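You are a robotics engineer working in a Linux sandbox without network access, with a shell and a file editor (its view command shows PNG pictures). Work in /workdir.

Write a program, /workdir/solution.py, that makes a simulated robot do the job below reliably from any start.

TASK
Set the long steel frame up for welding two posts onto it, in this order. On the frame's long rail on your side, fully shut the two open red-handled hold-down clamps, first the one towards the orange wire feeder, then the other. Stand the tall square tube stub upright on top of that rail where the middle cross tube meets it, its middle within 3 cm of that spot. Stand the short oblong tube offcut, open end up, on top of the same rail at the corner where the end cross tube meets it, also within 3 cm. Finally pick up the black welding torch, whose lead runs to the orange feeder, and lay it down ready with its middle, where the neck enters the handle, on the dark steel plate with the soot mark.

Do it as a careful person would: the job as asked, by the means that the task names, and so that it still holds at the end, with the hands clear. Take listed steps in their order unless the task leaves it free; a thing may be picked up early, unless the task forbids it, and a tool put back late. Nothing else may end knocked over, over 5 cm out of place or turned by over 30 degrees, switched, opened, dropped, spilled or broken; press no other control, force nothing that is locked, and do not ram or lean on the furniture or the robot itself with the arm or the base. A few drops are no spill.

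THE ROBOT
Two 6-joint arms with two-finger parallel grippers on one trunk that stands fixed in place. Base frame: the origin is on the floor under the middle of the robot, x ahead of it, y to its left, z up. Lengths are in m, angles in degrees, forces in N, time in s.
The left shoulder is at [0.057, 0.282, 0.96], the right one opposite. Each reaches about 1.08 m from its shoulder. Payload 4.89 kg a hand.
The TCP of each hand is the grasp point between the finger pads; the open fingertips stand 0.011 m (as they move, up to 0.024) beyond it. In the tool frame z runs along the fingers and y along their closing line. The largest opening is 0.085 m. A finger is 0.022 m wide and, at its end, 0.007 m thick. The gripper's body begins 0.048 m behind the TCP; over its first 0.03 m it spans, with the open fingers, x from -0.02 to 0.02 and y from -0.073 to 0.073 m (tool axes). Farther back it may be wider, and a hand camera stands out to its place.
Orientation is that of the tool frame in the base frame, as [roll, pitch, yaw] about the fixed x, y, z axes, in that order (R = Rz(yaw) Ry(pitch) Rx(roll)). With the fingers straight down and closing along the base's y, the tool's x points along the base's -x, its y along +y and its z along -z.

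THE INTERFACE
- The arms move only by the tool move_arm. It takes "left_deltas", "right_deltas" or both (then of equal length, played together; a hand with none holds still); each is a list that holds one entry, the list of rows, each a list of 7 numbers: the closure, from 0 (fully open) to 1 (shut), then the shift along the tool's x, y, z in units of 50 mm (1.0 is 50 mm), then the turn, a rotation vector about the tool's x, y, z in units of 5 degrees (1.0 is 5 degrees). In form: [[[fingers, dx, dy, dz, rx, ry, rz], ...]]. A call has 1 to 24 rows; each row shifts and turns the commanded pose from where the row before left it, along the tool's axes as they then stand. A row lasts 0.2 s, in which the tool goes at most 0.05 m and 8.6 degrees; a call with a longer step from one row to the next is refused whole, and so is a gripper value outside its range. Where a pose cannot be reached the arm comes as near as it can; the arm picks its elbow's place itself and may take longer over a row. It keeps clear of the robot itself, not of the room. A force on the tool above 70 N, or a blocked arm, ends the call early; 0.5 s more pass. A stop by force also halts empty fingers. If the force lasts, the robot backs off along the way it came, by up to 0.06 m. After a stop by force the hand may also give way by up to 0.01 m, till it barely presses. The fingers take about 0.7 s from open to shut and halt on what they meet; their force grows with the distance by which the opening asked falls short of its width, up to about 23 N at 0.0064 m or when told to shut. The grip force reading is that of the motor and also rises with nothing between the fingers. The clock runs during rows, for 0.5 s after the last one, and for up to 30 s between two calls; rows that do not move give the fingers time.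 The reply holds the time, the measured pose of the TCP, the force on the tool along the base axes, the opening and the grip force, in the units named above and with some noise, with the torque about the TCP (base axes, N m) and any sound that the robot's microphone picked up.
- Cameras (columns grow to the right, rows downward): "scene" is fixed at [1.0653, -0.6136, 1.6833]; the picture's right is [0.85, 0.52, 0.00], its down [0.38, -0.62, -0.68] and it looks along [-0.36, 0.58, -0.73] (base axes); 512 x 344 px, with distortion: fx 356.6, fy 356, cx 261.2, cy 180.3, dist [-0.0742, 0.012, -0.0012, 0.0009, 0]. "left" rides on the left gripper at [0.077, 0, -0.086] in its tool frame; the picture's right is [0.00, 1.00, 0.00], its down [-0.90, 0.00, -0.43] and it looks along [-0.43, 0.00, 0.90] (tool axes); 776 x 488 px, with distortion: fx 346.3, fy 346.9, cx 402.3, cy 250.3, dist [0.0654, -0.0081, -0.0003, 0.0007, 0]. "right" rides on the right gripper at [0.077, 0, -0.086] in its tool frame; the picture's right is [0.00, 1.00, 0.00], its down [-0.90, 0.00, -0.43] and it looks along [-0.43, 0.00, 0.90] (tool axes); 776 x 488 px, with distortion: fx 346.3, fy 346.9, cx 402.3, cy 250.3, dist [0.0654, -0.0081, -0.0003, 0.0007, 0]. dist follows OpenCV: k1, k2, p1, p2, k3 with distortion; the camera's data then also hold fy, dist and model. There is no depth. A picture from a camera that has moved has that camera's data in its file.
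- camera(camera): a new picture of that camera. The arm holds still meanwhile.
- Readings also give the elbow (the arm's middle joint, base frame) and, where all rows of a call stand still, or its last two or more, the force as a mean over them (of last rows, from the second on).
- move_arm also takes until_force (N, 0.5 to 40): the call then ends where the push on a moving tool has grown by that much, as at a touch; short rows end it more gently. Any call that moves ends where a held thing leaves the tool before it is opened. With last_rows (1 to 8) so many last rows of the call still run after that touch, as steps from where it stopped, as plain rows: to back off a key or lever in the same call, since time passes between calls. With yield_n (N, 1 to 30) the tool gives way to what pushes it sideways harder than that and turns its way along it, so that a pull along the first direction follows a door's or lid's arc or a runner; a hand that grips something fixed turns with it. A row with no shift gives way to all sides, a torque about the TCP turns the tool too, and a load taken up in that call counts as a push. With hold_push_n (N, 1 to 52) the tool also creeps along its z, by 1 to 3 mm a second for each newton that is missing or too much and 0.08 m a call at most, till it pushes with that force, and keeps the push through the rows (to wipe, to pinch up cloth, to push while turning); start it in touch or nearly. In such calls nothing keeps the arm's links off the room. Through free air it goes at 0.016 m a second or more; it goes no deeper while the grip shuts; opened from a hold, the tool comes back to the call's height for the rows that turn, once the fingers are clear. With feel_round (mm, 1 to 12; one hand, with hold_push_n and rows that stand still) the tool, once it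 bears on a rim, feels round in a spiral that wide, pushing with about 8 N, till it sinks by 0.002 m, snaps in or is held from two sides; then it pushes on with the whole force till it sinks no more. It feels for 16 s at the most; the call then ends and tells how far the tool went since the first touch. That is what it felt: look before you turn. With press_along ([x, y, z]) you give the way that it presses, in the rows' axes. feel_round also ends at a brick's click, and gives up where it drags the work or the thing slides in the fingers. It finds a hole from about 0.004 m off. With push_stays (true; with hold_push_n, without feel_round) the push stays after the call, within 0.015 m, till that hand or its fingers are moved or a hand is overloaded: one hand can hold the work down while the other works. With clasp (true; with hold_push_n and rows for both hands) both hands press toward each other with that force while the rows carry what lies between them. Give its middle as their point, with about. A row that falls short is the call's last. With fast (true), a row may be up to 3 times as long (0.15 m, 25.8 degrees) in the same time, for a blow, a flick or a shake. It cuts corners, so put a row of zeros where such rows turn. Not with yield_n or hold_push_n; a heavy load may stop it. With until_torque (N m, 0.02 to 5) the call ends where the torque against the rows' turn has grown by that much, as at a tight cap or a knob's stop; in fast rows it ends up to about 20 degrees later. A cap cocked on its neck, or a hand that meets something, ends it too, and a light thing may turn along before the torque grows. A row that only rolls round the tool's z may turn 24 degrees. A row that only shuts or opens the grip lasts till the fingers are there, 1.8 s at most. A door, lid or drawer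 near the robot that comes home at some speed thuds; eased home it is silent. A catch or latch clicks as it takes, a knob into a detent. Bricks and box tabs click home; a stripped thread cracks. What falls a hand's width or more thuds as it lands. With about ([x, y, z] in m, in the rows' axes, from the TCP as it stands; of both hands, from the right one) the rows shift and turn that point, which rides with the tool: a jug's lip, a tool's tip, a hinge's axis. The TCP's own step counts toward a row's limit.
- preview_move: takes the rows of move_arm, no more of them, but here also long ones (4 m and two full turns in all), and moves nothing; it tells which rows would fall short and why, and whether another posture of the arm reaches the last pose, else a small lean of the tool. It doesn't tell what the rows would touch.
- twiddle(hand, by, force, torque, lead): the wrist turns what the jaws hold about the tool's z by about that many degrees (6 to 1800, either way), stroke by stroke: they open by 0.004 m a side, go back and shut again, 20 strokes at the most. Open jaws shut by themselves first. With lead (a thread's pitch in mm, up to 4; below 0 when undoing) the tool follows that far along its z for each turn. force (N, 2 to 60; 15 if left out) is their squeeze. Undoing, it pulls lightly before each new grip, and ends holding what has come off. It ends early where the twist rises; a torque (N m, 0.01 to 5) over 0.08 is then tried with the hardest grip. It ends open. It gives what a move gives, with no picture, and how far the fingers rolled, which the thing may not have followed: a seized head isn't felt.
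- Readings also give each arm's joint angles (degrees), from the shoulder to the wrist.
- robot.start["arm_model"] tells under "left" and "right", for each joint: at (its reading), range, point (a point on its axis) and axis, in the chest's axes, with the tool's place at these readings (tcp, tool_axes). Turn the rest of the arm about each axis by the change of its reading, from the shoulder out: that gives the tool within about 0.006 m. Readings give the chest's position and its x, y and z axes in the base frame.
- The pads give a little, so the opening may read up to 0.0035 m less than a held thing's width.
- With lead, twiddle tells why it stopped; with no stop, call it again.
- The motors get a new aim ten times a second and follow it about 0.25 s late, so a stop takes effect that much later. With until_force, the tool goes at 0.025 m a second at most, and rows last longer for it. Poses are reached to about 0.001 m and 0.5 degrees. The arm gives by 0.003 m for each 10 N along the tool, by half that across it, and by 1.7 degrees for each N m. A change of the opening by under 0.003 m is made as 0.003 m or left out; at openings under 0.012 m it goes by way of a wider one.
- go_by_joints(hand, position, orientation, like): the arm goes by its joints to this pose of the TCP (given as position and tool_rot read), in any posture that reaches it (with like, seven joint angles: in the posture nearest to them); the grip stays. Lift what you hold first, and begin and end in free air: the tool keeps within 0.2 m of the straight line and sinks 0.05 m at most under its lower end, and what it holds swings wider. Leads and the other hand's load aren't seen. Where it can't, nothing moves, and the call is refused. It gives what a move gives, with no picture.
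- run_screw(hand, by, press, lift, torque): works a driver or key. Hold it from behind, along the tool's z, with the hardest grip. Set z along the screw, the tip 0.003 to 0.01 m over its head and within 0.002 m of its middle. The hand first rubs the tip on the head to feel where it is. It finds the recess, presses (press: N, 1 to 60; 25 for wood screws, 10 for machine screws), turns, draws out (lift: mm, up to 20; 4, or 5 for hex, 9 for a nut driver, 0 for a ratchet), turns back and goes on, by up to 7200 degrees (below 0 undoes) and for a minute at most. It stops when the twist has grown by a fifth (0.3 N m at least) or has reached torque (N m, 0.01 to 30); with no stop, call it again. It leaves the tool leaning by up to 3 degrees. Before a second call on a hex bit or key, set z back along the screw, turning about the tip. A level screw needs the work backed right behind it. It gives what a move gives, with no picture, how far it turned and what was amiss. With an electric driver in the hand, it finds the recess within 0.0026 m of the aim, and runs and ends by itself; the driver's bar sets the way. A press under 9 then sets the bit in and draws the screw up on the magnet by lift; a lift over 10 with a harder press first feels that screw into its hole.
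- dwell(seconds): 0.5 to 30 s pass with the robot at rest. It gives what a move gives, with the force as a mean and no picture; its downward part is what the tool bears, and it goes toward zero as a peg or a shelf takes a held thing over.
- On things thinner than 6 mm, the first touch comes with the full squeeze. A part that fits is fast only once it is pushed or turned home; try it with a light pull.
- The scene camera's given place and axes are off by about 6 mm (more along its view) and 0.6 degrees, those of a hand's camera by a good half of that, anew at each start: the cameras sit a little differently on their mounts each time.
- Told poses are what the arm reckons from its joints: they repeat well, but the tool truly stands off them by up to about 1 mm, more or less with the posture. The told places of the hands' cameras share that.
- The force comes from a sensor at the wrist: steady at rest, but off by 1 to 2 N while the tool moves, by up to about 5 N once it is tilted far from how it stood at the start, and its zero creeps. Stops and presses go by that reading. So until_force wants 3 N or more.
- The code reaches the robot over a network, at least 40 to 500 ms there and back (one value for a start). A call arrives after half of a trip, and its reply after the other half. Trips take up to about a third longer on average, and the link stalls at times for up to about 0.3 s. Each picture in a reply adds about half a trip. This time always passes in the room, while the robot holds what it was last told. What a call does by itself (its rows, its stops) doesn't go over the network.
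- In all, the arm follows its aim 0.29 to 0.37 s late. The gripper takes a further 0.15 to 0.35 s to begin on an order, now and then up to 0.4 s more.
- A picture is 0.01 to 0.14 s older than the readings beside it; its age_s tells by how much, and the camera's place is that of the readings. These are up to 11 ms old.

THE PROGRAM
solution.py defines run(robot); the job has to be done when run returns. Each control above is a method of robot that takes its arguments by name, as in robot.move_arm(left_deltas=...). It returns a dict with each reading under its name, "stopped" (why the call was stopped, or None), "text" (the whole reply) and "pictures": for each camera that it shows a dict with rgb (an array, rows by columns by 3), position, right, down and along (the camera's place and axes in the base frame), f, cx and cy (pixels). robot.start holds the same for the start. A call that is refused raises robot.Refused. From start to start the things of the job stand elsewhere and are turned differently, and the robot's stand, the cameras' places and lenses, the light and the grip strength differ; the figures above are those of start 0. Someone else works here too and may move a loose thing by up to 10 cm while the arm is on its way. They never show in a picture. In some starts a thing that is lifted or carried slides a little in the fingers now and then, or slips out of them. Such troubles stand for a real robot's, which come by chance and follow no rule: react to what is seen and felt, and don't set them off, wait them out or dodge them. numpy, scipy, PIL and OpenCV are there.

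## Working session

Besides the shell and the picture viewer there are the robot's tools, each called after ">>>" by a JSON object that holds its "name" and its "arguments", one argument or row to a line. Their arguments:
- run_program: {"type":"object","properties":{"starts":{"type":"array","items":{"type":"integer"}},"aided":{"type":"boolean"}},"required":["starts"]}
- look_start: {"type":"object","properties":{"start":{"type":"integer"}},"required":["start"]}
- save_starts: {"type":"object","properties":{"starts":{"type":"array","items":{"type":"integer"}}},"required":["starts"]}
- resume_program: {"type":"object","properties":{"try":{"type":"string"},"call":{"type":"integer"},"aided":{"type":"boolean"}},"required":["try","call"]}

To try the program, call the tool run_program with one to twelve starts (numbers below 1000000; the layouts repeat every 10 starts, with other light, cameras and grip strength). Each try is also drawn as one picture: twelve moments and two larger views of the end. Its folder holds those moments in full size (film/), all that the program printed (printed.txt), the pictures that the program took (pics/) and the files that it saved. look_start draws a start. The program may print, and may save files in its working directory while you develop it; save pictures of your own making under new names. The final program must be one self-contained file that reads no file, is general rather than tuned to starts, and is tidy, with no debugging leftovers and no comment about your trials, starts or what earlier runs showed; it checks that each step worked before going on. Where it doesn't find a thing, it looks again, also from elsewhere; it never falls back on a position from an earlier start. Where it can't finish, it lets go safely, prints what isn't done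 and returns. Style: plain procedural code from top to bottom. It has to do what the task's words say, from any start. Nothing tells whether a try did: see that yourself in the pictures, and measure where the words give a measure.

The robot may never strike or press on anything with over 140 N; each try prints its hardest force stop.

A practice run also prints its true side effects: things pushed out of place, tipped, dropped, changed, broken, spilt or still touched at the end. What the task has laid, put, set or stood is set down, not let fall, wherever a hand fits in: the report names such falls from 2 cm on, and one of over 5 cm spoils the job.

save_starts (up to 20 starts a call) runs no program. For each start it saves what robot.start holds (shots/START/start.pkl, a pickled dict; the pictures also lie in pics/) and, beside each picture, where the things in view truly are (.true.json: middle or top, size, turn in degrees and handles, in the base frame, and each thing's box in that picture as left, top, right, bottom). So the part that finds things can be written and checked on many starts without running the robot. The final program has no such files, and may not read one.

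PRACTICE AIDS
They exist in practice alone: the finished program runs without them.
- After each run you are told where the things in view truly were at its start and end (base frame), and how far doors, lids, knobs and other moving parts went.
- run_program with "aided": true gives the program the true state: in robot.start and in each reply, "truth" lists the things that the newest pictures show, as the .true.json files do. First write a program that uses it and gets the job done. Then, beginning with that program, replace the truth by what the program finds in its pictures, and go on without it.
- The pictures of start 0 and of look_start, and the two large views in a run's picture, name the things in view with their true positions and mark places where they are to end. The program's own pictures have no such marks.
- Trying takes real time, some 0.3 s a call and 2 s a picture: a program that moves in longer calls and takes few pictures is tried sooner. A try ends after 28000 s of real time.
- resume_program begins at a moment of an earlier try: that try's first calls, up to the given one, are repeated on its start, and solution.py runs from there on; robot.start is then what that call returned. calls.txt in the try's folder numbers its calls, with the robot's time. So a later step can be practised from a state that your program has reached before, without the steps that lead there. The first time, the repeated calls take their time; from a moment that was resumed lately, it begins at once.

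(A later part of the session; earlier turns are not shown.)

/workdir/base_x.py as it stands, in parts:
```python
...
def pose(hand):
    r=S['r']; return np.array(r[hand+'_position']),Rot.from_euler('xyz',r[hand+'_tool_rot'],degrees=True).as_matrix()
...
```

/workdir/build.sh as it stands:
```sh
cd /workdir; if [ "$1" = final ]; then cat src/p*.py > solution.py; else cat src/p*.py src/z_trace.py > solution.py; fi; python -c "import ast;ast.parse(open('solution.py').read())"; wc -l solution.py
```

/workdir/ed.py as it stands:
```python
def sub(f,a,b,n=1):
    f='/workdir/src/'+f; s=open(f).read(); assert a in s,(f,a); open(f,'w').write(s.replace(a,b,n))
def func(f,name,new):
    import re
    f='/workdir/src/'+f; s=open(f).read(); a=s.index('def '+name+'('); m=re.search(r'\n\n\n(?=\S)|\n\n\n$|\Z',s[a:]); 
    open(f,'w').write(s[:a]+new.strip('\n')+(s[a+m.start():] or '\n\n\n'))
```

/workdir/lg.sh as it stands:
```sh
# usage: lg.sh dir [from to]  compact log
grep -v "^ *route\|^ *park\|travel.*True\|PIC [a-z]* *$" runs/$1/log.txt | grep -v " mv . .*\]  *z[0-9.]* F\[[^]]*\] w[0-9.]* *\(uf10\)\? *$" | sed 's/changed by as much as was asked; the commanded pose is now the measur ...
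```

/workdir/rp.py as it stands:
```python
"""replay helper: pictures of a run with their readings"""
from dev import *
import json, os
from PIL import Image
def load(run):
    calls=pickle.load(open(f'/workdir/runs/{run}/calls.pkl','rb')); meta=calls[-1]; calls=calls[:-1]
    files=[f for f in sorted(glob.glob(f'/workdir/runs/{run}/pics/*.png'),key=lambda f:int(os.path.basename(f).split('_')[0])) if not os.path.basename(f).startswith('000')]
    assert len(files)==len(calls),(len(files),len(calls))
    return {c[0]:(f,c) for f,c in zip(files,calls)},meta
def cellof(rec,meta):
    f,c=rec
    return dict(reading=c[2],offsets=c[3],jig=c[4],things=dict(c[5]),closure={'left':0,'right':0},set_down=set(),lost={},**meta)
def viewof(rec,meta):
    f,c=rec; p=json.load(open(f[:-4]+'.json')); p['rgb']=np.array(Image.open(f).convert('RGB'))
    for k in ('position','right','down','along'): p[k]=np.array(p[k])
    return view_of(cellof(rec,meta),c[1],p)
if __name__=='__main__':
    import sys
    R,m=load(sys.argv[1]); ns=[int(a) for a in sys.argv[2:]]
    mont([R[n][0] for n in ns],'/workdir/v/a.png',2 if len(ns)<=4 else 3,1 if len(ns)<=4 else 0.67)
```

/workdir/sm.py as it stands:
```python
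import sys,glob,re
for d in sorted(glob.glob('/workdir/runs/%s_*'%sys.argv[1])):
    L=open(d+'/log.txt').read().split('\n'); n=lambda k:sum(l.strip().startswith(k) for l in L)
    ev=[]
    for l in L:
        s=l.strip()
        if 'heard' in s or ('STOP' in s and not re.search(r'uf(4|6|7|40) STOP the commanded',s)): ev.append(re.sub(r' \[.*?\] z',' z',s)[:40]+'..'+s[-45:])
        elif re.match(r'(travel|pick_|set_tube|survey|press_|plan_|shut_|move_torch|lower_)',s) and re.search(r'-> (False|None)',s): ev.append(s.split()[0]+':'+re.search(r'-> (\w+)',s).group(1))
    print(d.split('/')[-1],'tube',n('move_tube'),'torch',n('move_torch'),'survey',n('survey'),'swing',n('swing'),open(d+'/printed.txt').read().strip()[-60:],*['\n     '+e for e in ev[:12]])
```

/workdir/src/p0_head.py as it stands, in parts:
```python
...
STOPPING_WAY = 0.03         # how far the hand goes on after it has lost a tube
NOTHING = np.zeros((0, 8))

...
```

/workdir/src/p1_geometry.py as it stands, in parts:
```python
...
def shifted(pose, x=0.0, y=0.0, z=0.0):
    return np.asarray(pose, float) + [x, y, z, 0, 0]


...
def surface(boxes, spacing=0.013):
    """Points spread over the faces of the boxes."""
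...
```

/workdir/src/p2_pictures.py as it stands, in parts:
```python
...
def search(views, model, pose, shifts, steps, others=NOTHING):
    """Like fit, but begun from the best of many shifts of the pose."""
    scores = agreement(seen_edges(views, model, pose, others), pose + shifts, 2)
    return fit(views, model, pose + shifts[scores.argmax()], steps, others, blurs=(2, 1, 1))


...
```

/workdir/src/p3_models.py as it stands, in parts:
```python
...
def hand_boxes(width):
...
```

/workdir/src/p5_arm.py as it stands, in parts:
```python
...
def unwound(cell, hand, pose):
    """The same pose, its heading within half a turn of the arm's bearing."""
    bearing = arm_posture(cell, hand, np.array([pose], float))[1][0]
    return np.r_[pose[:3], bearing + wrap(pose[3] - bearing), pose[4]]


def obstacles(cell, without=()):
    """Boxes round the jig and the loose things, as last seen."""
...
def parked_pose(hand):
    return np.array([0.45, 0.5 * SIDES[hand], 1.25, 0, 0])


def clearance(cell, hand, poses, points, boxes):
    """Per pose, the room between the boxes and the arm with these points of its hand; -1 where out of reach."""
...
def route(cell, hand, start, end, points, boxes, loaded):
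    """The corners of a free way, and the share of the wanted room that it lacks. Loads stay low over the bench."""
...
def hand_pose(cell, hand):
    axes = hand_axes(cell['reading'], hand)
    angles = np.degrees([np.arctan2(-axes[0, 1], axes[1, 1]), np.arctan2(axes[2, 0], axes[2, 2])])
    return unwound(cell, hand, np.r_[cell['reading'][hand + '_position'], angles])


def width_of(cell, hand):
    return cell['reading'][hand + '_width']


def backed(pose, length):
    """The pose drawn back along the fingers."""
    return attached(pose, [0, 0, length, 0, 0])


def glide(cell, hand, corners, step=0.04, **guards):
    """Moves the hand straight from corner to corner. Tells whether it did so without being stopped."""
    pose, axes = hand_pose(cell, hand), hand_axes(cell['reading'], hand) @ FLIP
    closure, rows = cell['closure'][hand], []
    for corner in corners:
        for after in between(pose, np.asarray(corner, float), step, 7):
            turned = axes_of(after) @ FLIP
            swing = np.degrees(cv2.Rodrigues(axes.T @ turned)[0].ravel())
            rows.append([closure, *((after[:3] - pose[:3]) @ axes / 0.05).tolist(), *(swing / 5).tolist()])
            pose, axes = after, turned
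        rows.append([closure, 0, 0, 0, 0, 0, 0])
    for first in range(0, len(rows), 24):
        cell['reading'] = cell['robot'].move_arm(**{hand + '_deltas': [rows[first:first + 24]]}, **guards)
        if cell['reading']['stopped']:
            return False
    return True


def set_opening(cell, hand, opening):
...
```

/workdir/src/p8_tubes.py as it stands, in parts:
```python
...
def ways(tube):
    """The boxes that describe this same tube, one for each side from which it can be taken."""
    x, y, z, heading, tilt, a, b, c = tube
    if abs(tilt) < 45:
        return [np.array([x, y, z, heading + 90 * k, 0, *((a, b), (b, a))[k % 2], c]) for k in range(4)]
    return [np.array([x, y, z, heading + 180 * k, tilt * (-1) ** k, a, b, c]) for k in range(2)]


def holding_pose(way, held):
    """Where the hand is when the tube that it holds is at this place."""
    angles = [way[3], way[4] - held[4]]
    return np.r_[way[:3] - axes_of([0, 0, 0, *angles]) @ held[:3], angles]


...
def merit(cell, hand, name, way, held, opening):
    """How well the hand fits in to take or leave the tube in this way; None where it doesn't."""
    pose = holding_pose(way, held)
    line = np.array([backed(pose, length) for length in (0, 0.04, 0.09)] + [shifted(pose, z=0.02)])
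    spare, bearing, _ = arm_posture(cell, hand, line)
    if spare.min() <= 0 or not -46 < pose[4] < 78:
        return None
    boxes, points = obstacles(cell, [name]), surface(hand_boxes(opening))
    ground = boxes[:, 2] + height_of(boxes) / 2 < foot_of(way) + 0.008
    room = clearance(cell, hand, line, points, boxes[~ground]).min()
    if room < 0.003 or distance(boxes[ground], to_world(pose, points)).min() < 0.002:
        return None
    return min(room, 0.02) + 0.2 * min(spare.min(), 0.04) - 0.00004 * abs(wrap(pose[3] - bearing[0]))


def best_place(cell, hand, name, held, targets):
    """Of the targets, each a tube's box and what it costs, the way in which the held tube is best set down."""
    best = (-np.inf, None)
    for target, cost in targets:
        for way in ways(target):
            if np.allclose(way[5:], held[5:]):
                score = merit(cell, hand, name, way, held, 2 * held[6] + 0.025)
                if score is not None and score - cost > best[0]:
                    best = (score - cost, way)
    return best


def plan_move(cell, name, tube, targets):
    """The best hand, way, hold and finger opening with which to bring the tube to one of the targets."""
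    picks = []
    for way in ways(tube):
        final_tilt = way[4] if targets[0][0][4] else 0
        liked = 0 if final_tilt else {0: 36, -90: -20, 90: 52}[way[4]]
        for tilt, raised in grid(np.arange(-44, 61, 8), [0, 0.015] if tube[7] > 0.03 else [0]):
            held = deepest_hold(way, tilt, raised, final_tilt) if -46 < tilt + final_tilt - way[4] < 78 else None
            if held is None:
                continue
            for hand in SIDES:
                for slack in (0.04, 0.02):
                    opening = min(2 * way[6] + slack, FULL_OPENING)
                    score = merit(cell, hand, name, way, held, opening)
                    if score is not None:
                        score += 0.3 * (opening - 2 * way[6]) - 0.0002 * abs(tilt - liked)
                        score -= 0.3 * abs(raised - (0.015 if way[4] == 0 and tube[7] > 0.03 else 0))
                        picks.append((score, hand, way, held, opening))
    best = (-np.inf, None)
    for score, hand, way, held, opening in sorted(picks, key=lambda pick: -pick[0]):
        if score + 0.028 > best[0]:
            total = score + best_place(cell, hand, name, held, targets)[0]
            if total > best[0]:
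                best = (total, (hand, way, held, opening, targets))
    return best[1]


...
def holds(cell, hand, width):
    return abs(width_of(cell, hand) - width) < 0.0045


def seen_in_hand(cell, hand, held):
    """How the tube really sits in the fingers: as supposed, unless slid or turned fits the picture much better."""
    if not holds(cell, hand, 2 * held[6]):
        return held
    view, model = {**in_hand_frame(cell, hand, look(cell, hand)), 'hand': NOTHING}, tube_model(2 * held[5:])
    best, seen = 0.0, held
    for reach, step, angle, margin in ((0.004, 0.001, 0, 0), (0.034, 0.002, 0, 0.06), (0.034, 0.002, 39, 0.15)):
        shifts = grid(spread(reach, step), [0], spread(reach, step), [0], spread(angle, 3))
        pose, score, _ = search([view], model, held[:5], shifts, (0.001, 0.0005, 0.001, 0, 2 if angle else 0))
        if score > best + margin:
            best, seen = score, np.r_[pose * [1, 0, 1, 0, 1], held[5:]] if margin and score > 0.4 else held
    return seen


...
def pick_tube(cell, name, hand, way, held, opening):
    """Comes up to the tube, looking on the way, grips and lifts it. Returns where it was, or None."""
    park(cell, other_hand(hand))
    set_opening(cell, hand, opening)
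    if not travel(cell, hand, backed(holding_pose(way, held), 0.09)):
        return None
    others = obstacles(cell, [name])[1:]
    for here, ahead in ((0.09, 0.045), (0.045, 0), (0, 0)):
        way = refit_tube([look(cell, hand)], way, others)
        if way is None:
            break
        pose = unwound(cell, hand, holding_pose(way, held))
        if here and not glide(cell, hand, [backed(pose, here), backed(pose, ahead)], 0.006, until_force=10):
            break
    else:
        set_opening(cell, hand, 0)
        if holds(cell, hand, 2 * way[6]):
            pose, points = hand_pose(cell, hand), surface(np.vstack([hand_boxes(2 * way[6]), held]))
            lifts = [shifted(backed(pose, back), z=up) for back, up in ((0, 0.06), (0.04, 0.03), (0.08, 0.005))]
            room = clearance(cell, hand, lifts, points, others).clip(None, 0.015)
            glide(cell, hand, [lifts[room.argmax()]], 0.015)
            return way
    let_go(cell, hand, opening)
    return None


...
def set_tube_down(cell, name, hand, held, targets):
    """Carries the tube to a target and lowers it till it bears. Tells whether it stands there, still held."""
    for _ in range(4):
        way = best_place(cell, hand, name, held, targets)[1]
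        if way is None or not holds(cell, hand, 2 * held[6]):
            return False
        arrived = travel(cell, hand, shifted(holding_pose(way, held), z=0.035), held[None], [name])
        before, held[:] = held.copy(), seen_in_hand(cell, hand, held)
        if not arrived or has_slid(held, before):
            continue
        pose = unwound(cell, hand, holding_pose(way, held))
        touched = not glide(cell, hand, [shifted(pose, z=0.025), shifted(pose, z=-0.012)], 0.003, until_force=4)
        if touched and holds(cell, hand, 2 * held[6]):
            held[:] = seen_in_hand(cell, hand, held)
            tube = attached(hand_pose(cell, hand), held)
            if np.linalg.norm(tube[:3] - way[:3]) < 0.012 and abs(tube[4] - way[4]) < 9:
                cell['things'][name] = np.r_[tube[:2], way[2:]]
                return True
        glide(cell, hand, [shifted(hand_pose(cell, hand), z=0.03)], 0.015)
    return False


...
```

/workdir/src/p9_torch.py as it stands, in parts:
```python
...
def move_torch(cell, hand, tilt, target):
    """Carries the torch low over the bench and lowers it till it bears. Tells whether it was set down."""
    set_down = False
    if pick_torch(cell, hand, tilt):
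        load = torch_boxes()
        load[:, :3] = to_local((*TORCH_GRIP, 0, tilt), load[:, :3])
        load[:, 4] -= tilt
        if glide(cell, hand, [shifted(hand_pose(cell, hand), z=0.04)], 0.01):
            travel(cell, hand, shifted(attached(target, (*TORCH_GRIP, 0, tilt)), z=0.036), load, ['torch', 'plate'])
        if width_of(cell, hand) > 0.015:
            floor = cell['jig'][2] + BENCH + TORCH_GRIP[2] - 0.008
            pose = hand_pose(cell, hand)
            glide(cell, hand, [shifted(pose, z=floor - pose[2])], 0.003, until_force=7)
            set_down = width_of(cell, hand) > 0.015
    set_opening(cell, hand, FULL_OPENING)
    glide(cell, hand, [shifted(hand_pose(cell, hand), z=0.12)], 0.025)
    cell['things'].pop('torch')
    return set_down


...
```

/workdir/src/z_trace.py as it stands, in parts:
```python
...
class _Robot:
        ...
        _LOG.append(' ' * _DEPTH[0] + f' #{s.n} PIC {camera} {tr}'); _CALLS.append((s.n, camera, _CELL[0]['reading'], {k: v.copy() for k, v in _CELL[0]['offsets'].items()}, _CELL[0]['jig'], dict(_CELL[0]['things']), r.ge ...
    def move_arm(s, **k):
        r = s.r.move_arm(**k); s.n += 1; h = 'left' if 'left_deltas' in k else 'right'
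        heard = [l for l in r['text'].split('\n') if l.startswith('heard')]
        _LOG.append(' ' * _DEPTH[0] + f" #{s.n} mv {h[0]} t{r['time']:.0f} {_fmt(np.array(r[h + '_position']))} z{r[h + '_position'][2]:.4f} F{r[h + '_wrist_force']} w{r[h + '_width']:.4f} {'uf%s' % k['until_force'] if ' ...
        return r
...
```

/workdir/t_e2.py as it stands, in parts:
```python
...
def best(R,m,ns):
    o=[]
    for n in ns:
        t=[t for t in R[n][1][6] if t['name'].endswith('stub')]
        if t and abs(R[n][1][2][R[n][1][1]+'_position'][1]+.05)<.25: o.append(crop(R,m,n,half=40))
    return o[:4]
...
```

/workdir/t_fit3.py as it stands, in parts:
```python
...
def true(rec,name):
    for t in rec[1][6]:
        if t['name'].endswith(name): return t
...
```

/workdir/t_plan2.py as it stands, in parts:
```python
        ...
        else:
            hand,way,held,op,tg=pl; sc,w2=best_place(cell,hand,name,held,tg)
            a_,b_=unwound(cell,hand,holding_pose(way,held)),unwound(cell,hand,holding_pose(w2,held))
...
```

```bash
cd /workdir && W=200 sh lg.sh 013_start44 | sed -n '/lay_torch/,$p' | head -40; grep -n "route\|travel" runs/013_start50/log.txt | sed -n '/route/p' | grep -v -- "-0\.[0-9]*)" | head -8 | cut -c1-220
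```

```text
 lay_torch  -> True 41s
  survey (torch plate) -> True 11s{torch:[.718 .313 .761 -87 0] plate:[.782 -.001 .758 -3 0 .075 .045 .002] offcut:[.944 .467 .954 359 0 .030 .015 .018] stub:[.946 -.052 .976 363 0]}
   search -> ([.944 .467 .954 359 0] .716 186.188)
   search -> ([.946 -.052 .976 363 0] .601 337.353) 2s
  plan_torch  -> (left 10 [.774 -.028 .760 -88 0])
  move_torch left 10 [.774 -.028 .760 -88 0] -> False
   pick_torch left 10 -> True
    #208 PIC left torch[.757, .364, .773]/44.0/103 in hand [-.012 .040 -.140 -87 10]
    search -> ([.721 .314 .761 -87 0] .725 128.501)
    #210 PIC left torch[.757, .364, .773]/44.0/103 in hand [-.001 .038 -.076 -87 10]
    search -> ([.721 .315 .761 -88 0] .678 117.777)
    #212 PIC left torch[.757, .364, .773]/44.0/103 in hand [.008 .038 -.021 -88 10]
    search -> ([.723 .315 .761 -87 0] .720 53.783)
   #214 mv l t580 [.720 .375 .834] z.8337 F[-1.0, .0, -.3] w.0432  STOP ): the held thing left the tool;  
   #215 mv l t581 [.721 .377 .845] z.8448 F[-.9, 2.3, 19.3] w.0000 uf7 STOP  
  survey (torch plate) -> True 12s{torch:[.723 .313 .757 -87 0] plate:[.783 -.001 .758 -3 0 .075 .045 .002] offcut:[.944 .467 .954 359 0 .030 .015 .018] stub:[.945 -.052 .976 363 0]}
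   search -> ([.944 .467 .954 359 0] .715 188.282)
   search -> ([.945 -.052 .978 363 0] .609 335.822) 3s
  plan_torch  -> (left 10 [.775 -.028 .760 -88 0])
  move_torch left 10 [.775 -.028 .760 -88 0] -> True
   pick_torch left 10 -> True
    #233 PIC left torch[.76, .363, .772]/45.0/104 in hand [-.011 .039 -.138 -87 10]
    search -> ([.724 .313 .757 -88 0] .729 128.088)
    #235 PIC left torch[.76, .363, .772]/45.0/104 in hand [-.002 .038 -.073 -88 10]
    search -> ([.724 .312 .757 -88 0] .602 119.496)
    #237 PIC left torch[.76, .363, .772]/45.0/104 in hand [.008 .037 -.019 -87 10]
    search -> ([.718 .304 .757 -91 0] .553 57.774)
   #242 mv l t652 [.771 .030 .793] z.7932 F[-.7, -.4, -7.5] w.0581 uf7 STOP  
  survey (torch plate) -> True 14s{torch:[.779 -.029 .760 -86 0] plate:[.783 -.001 .758 -3 0 .075 .045 .002] offcut:[.944 .467 .954 359 0 .030 .015 .018] stub:[.946 -.052 .976 363 0]}
   search -> ([.944 .467 .954 359 0] .705 182.548)
   search -> ([.946 -.052 .976 363 0] .607 334.516) 3s
 stand_tube stub -> True
 stand_tube offcut -> True
3:   route -> (([0.502 -0.249 1.253 -0.000 0.000] [0.450 -0.500 1.250 0.000 0.000]) -22.492)
6:  route -> (([0.387 0.615 1.196 -0.100 0.000] [0.720 0.040 1.196 -0.000 15] [0.720 0.040 1.200 -0.000 15]) -14.546)
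10:  route -> (([0.720 0.280 1.200 0.000 15]) -14.547)
17:   route -> (([0.722 0.279 1.245 -0.200 15] [0.450 0.500 1.245 0.000 0.000] [0.450 0.500 1.250 0.000 0.000]) -23.732)
20:  route -> (([0.720 -0.120 1.245 -0.000 15] [0.720 -0.120 1.200 -0.000 15]) -17.681)
24:  route -> (([0.720 -0.360 1.200 0.000 15]) -17.714)
33:    route -> (([0.719 -0.360 1.245 -0.248 15] [0.450 -0.500 1.245 0.000 0.000] [0.450 -0.500 1.250 0.000 0.000]) -15.146)
36:   route -> (([0.450 0.501 1.264 0.000 -0.100] [0.758 0.200 1.264 -0.184 20] [0.758 0.200 1.104 -0.184 20]) -3.490)
```

```bash
cd /workdir && cat > e.py <<'EOF'
from ed import *
func('p5_arm.py','travel','''
def free_way(cell, hand, start, end, width, load=NOTHING, without=(), tolerance=0.45):
    """The corners of a way for the hand and what it holds, or None if there is too little room."""
    points = surface(np.vstack([hand_boxes(width), load]))
    start, end = unwound(cell, hand, start), unwound(cell, hand, end)
    corners, lack = route(cell, hand, start, end, points, obstacles(cell, without), len(load) > 0)
    return corners if lack <= tolerance else None


def travel(cell, hand, end, load=NOTHING, without=(), tolerance=0.45):
    """Takes the hand, and what it holds, by a free way to a pose. Tells whether it got there."""
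    corners = free_way(cell, hand, hand_pose(cell, hand), end, width_of(cell, hand), load, without, tolerance)
    if corners is None or not glide(cell, hand, corners, 0.015 if len(load) else 0.045):
        return False
    return np.linalg.norm(hand_pose(cell, hand)[:3] - end[:3]) < 0.015
''')
sub('p5_arm.py','''        if cell['reading']['stopped']:
            return False
''','''        if cell['reading']['stopped']:
            if 'left the tool' in cell['reading']['stopped']:
                cell['reading'] = cell['robot'].dwell(seconds=1)        # till the empty fingers have shut
            return False
''')
func('p8_tubes.py','best_place','''
def best_place(cell, hand, name, held, targets, start, least=-np.inf):
    """Of the targets, each a tube's box and what it costs, the best way to set down that can be got to from a pose."""
    places = []
    for way, cost in ((way, cost) for target, cost in targets for way in ways(target)):
        score = merit(cell, hand, name, way, held, 2 * held[6] + 0.025) if np.allclose(way[5:], held[5:]) else None
        if score is not None and score - cost > least:
            places.append((score - cost, way))
    for score, way in sorted(places, key=lambda place: -place[0])[:2]:
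        if free_way(cell, hand, start, shifted(holding_pose(way, held), z=HOVER), 2 * held[6], held[None], [name]):
            return score, way
    return -np.inf, None


def lifted(cell, hand, name, pose, held):
    """The pose to which a tube is first lifted: straight up, or drawn back where something is in the way."""
    lifts = [shifted(backed(pose, back), z=up) for back, up in ((0, 0.06), (0.04, 0.03), (0.08, 0.005))]
    points = surface(np.vstack([hand_boxes(2 * held[6]), held]))
    return lifts[clearance(cell, hand, lifts, points, obstacles(cell, [name])[1:]).clip(None, 0.015).argmax()]
''')
sub('p8_tubes.py','''            total = score + best_place(cell, hand, name, held, targets)[0]
            if total > best[0]:
''','''            pose = holding_pose(way, held)
            start = lifted(cell, hand, name, pose, held)
            total = score + best_place(cell, hand, name, held, targets, start, best[0] - score)[0]
            if total > best[0] and free_way(cell, hand, parked_pose(hand), backed(pose, 0.09), opening):
''')
sub('p8_tubes.py','''            pose, points = hand_pose(cell, hand), surface(np.vstack([hand_boxes(2 * way[6]), held]))
            lifts = [shifted(backed(pose, back), z=up) for back, up in ((0, 0.06), (0.04, 0.03), (0.08, 0.005))]
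            room = clearance(cell, hand, lifts, points, others).clip(None, 0.015)
            glide(cell, hand, [lifts[room.argmax()]], 0.015)
''','''            glide(cell, hand, [lifted(cell, hand, name, hand_pose(cell, hand), held)], 0.015)
''')
sub('p8_tubes.py','''        way = best_place(cell, hand, name, held, targets)[1]
        if way is None or not holds(cell, hand, 2 * held[6]):
            return False
        arrived = travel(cell, hand, shifted(holding_pose(way, held), z=0.035), held[None], [name])
''','''        if not holds(cell, hand, 2 * held[6]):
            return False
        way = best_place(cell, hand, name, held, targets, hand_pose(cell, hand))[1]
        if way is None:
            return False
        arrived = travel(cell, hand, shifted(holding_pose(way, held), z=HOVER), held[None], [name])
''')
sub('p0_head.py',"NOTHING = ","HOVER = 0.035               # how far over its place a load is brought before it is lowered\nNOTHING = ")
sub('p9_torch.py',"z=0.036)","z=HOVER)")
sub('z_trace.py',"    def move_arm(s, **k):","""    def dwell(s, **k):
        s.n += 1; return s.r.dwell(**k)
    def move_arm(s, **k):""")
sub('../t_plan2.py',"sc,w2=best_place(cell,hand,name,held,tg)","sc,w2=best_place(cell,hand,name,held,tg,lifted(cell,hand,name,holding_pose(way,held),held))")
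sub('../t_plan.py',"sc,w2=best_place(cell,hand,name,held,tg)","sc,w2=best_place(cell,hand,name,held,tg,lifted(cell,hand,name,holding_pose(way,held),held))")
sub('../sm.py',"'STOP' in s and not re.search(r'uf(4|6|7|40) STOP the commanded',s)","'STOP' in s and not re.search(r'uf(4|6|7) STOP the commanded|uf40',s)")
EOF
python e.py && sh build.sh && (timeout 560 python t_plan2.py > v/o2.txt & timeout 560 python t_plan.py | tail -n +7 | grep -v torch | cut -c1-130,200-; wait; cat v/o2.txt)
```

```text
1318 solution.py
0 stub right [ 0.65 -0.44  0.82 -5.   36.  ] w0.03 op0.070 [-0.009  0.    -0.016] [ 0. 36.] lack -0.160 -1.268 [(0.65, 0.88), (0.7
0 offcut left [  0.65  -0.13   0.79 -45.    36.  ] w0.03 op0.070 [ 0.     0.    -0.018] [ 0. 36.] lack -0.240 -1.692 [(0.65, 0.88)
1 stub right [  0.62  -0.6    0.82 -72.    36.  ] w0.03 op0.070 [-0.009  0.    -0.016] [ 0. 36.] lack -0.223 -1.268 [(0.67, 0.86),
1 offcut left [  0.74  -0.13   0.79 -15.    36.  ] w0.06 op0.085 [ 0.     0.    -0.012] [ 0. 36.] lack -0.240 -1.888 [(0.74, 0.88)
2 stub right [  0.84  -0.65   0.82 -41.    44.  ] w0.03 op0.070 [-0.01   0.    -0.015] [-0. 44.] lack -0.140 -1.297 [(0.84, 0.88),
2 offcut left [  0.81  -0.24   0.79 -19.    44.  ] w0.03 op0.070 [ 0.     0.    -0.018] [ 0. 44.] lack -0.240 -1.627 [(0.81, 0.88)
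3 stub right [  0.75  -0.17   0.82 -71.    36.  ] w0.03 op0.070 [-0.009  0.    -0.016] [ 0. 36.] lack -0.420 -1.268 [(0.78, 0.86),
3 offcut left [ 0.72 -0.24  0.79 -3.   36.  ] w0.03 op0.070 [ 0.     0.    -0.018] [-0. 36.] lack -0.240 -1.692 [(0.72, 0.88), (0.
4 stub right [ 0.79 -0.47  0.82 28.   36.  ] w0.03 op0.070 [-0.009  0.    -0.016] [-0. 36.] lack -0.140 -1.268 [(0.79, 0.88), (0.7
4 offcut left [ 0.75 -0.16  0.79 32.   36.  ] w0.03 op0.070 [ 0.     0.    -0.018] [ 0. 36.] lack -0.240 -1.692 [(0.75, 0.88), (0.
5 stub right [ 0.83 -0.29  0.82 19.   52.  ] w0.03 op0.070 [-0.012  0.    -0.013] [ 0. 52.] lack -0.318 -1.334 [(0.83, 0.86), (0.8
5 offcut left [  0.75  -0.16   0.79 -41.    36.  ] w0.03 op0.070 [ 0.     0.    -0.018] [-0. 36.] lack -0.240 -1.692 [(0.75, 0.88)
6 stub right [  0.61  -0.45   0.82 -32.    36.  ] w0.03 op0.070 [-0.009  0.    -0.016] [-0. 36.] lack -0.276 -1.268 [(0.66, 0.86),
6 offcut left [ 0.73 -0.15  0.79 -9.   36.  ] w0.03 op0.070 [ 0.     0.    -0.018] [-0. 36.] lack -0.240 -1.692 [(0.73, 0.88), (0.
7 stub right [ 0.69 -0.48  0.82 -8.   36.  ] w0.03 op0.070 [-0.009  0.    -0.016] [ 0. 36.] lack -0.216 -1.268 [(0.69, 0.88), (0.7
7 offcut left [  0.65  -0.18   0.79 -64.    36.  ] w0.03 op0.070 [ 0.     0.    -0.018] [ 0. 36.] lack -0.187 -1.692 [(0.65, 0.88)
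8 stub right [ 0.82 -0.36  0.82  7.   52.  ] w0.03 op0.070 [-0.012  0.    -0.013] [ 0. 52.] lack -0.145 -1.334 [(0.76, 0.86), (0.7
8 offcut left [  0.83  -0.14   0.79 -63.    36.  ] w0.06 op0.085 [ 0.     0.    -0.012] [ 0. 36.] lack -0.123 -1.888 [(0.83, 0.88)
9 stub right [ 0.78 -0.34  0.82 27.   36.  ] w0.03 op0.070 [-0.009  0.    -0.016] [ 0. 36.] lack -0.356 -1.268 [(0.72, 0.86), (0.7
9 offcut left [  0.81  -0.12   0.79 -48.    36.  ] w0.06 op0.085 [ 0.     0.    -0.012] [ 0. 36.] lack -0.240 -1.888 [(0.81, 0.88)
0 stub [ 0.77 -0.19 17.85] right [18. 28.] [45. 28.] halfway lack -0.18 8s
0 stub [  0.71  -0.4  -34.88] right [-35. -20.] [ 0. 70.] direct lack -0.38 6s
0 offcut [ 0.67 -0.3  90.13] left [ 90. -28.] [-0. 62.] direct lack 0.08 32s
1 stub [  0.69  -0.38 169.17] right [-11.  52.] [180. -38.] direct lack -0.10 3s
1 stub [ 0.72 -0.41 44.46] right [44. 20.] [45. 20.] halfway lack -0.15 6s
1 offcut [  0.65  -0.1  -14.64] right [-15.  -4.] [45. -4.] halfway lack -0.52 7s
2 stub [  0.83  -0.35 122.36] right [122. -20.] [-0. 70.] direct lack -0.52 4s
2 stub [  0.86  -0.41 108.85] right [109.  12.] [45. 12.] halfway lack -0.16 7s
2 offcut [  0.77  -0.49 127.88] right [-52.  -4.] [-45.  -4.] halfway lack -0.06 7s
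3 stub [ 0.74 -0.49 52.46] right [ 52. -20.] [ 0. 70.] direct lack -0.37 6s
3 stub [ 0.84 -0.39 -6.4 ] right [-6. 12.] [135.  12.] halfway lack -0.16 10s
3 offcut [ 0.83 -0.18 32.22] right [32. -4.] [135.  -4.] halfway lack 0.18 40s
4 stub [  0.82  -0.45 117.18] right [117. -20.] [ 0. 70.] direct lack -0.42 5s
4 stub [  0.72  -0.22 -65.97] right [-66.  20.] [45. 20.] halfway lack -0.19 47s
4 offcut [  0.8   -0.37 -37.35] right [-37.  -4.] [90. -4.] halfway lack 0.12 23s
5 stub [  0.74  -0.3  -28.37] right [-28.  -4.] [135.  -4.] halfway lack -0.05 17s
5 stub [   0.8    -0.09 -109.33] right [-109.  -20.] [ 0. 70.] direct lack -0.21 3s
5 offcut [  0.755   -0.3066   0.775   94.7263 -90.    ] None 58s
6 stub [  0.75  -0.4  -44.55] right [-45. -20.] [ 0. 70.] direct lack -0.33 3s
6 stub [  0.66  -0.35 -77.83] right [-78. -20.] [ 0. 70.] direct lack -0.13 3s
6 offcut [ 0.69 -0.27 27.61] right [28. 12.] [ 0. 12.] halfway lack -0.14 14s
7 stub [  0.79   0.08 104.81] right [105.  -4.] [-0. -4.] halfway lack -0.15 6s
7 stub [   0.72   -0.34 -132.23] right [-132.  -28.] [ 0. 62.] direct lack -0.18 7s
7 offcut [  0.72   0.09 -73.8 ] left [-74. -20.] [ 0. 70.] direct lack -0.08 16s
8 stub [ 0.87 -0.41 84.09] right [-96. -12.] [-45. -12.] halfway lack -0.06 14s
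8 stub [  0.77  -0.21 -96.52] right [-97. -20.] [ 0. 70.] direct lack -0.10 5s
8 offcut [  0.87  -0.21 170.89] left [-189.  -44.] [ 0. 46.] direct lack -0.02 11s
9 stub [  0.74  -0.2  158.74] right [159. -20.] [-0. 70.] direct lack -0.22 5s
9 stub [  0.83  -0.49 -70.74] right [-71. -20.] [-0. 70.] direct lack -0.19 3s
9 offcut [ 0.78  0.11 46.91] right [47. 12.] [45. 12.] halfway lack -0.42 7s
```

View /workdir/runs/013_start46/film.png

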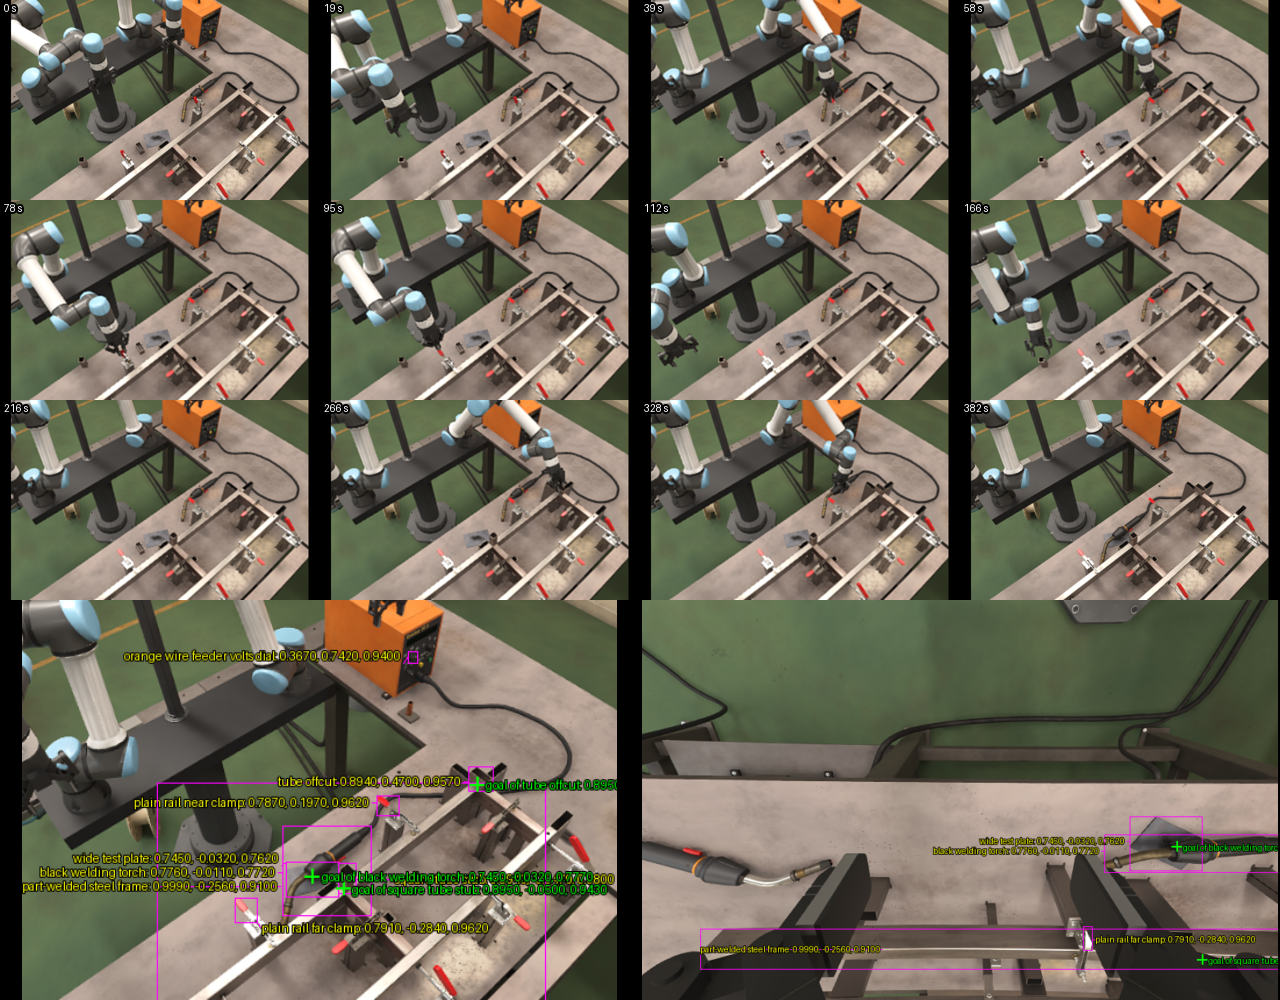

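```bash
cd /workdir && ls runs/013_start46/ runs/013_start46/film; python - <<'EOF'
from rp import *
import json
names={}
for s in range(20):
    for f in glob.glob(f'/workdir/shots/{s}/**/*.true.json',recursive=True):
        T=json.load(open(f))
        T=T if isinstance(T,list) else T.get('things',T)
        for t in T:
            names.setdefault(t['name'],{})[s]=t.get('centre')
for k,v in names.items(): print(k,len(v),list(v.items())[:3])
EOF
```

```text
runs/013_start46/:
calls.pkl
calls.txt
film
film.png
log.txt
pics
printed.txt
solution.py

runs/013_start46/film:
00_0s.png
01_19s.png
02_39s.png
03_58s.png
04_78s.png
05_95s.png
06_112s.png
07_166s.png
08_216s.png
09_266s.png
10_328s.png
11_382s.png
plain rail near clamp 20 [(0, [0.807, 0.197, 0.984]), (1, [0.807, 0.197, 0.984]), (2, [0.907, 0.147, 0.984])]
plain rail far clamp 20 [(0, [0.811, -0.284, 0.984]), (1, [0.811, -0.284, 0.984]), (2, [0.911, -0.334, 0.984])]
square tube stub 20 [(0, [0.653, -0.445, 0.8]), (1, [0.617, -0.602, 0.8]), (2, [0.838, -0.648, 0.8])]
part-welded steel frame 20 [(0, [0.999, -0.256, 0.91]), (1, [0.999, -0.256, 0.91]), (2, [1.099, -0.306, 0.91])]
tube offcut 20 [(0, [0.656, -0.139, 0.777]), (1, [0.742, -0.128, 0.777]), (2, [0.822, -0.241, 0.777])]
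black welding torch 20 [(0, [0.707, 0.364, 0.773]), (1, [0.707, 0.364, 0.773]), (2, [0.807, 0.314, 0.773])]
wide test plate 20 [(0, [0.716, 0.01, 0.762]), (1, [0.74, 0.019, 0.762]), (2, [0.776, -0.017, 0.762])]
plain rail near clamp bar 11 [(0, [0.837, 0.197, 0.996]), (4, [0.887, 0.197, 0.996]), (5, [0.937, 0.197, 0.996])]
plain rail far clamp bar 11 [(0, [0.84, -0.284, 0.996]), (1, [0.84, -0.284, 0.996]), (3, [0.89, -0.284, 0.996])]
used gas nozzle 1 [(0, [0.74, 0.179, 0.774])]
orange wire feeder volts dial 4 [(2, [0.468, 0.692, 0.94]), (3, [0.418, 0.742, 0.94]), (15, [0.468, 0.742, 0.94])]
orange wire feeder wire speed dial 4 [(2, [0.468, 0.787, 0.94]), (3, [0.418, 0.837, 0.94]), (15, [0.468, 0.837, 0.94])]
orange wire feeder trigger mode switch 4 [(2, [0.468, 0.69, 0.872]), (3, [0.418, 0.74, 0.872]), (15, [0.468, 0.74, 0.872])]
orange wire feeder door 3 [(2, [0.232, 0.848, 0.919]), (15, [0.232, 0.898, 0.919]), (18, [0.232, 0.898, 0.919])]
orange wire feeder inch key 3 [(3, [0.412, 0.803, 0.875]), (15, [0.462, 0.803, 0.875]), (18, [0.462, 0.803, 0.875])]
orange wire feeder gas test key 3 [(3, [0.412, 0.851, 0.875]), (15, [0.462, 0.851, 0.875]), (18, [0.462, 0.851, 0.875])]
new gas nozzle 2 [(15, [0.55, 0.665, 0.8]), (18, [0.55, 0.665, 0.8])]
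nozzle peg 1 [(18, [0.55, 0.665, 0.78])]
```

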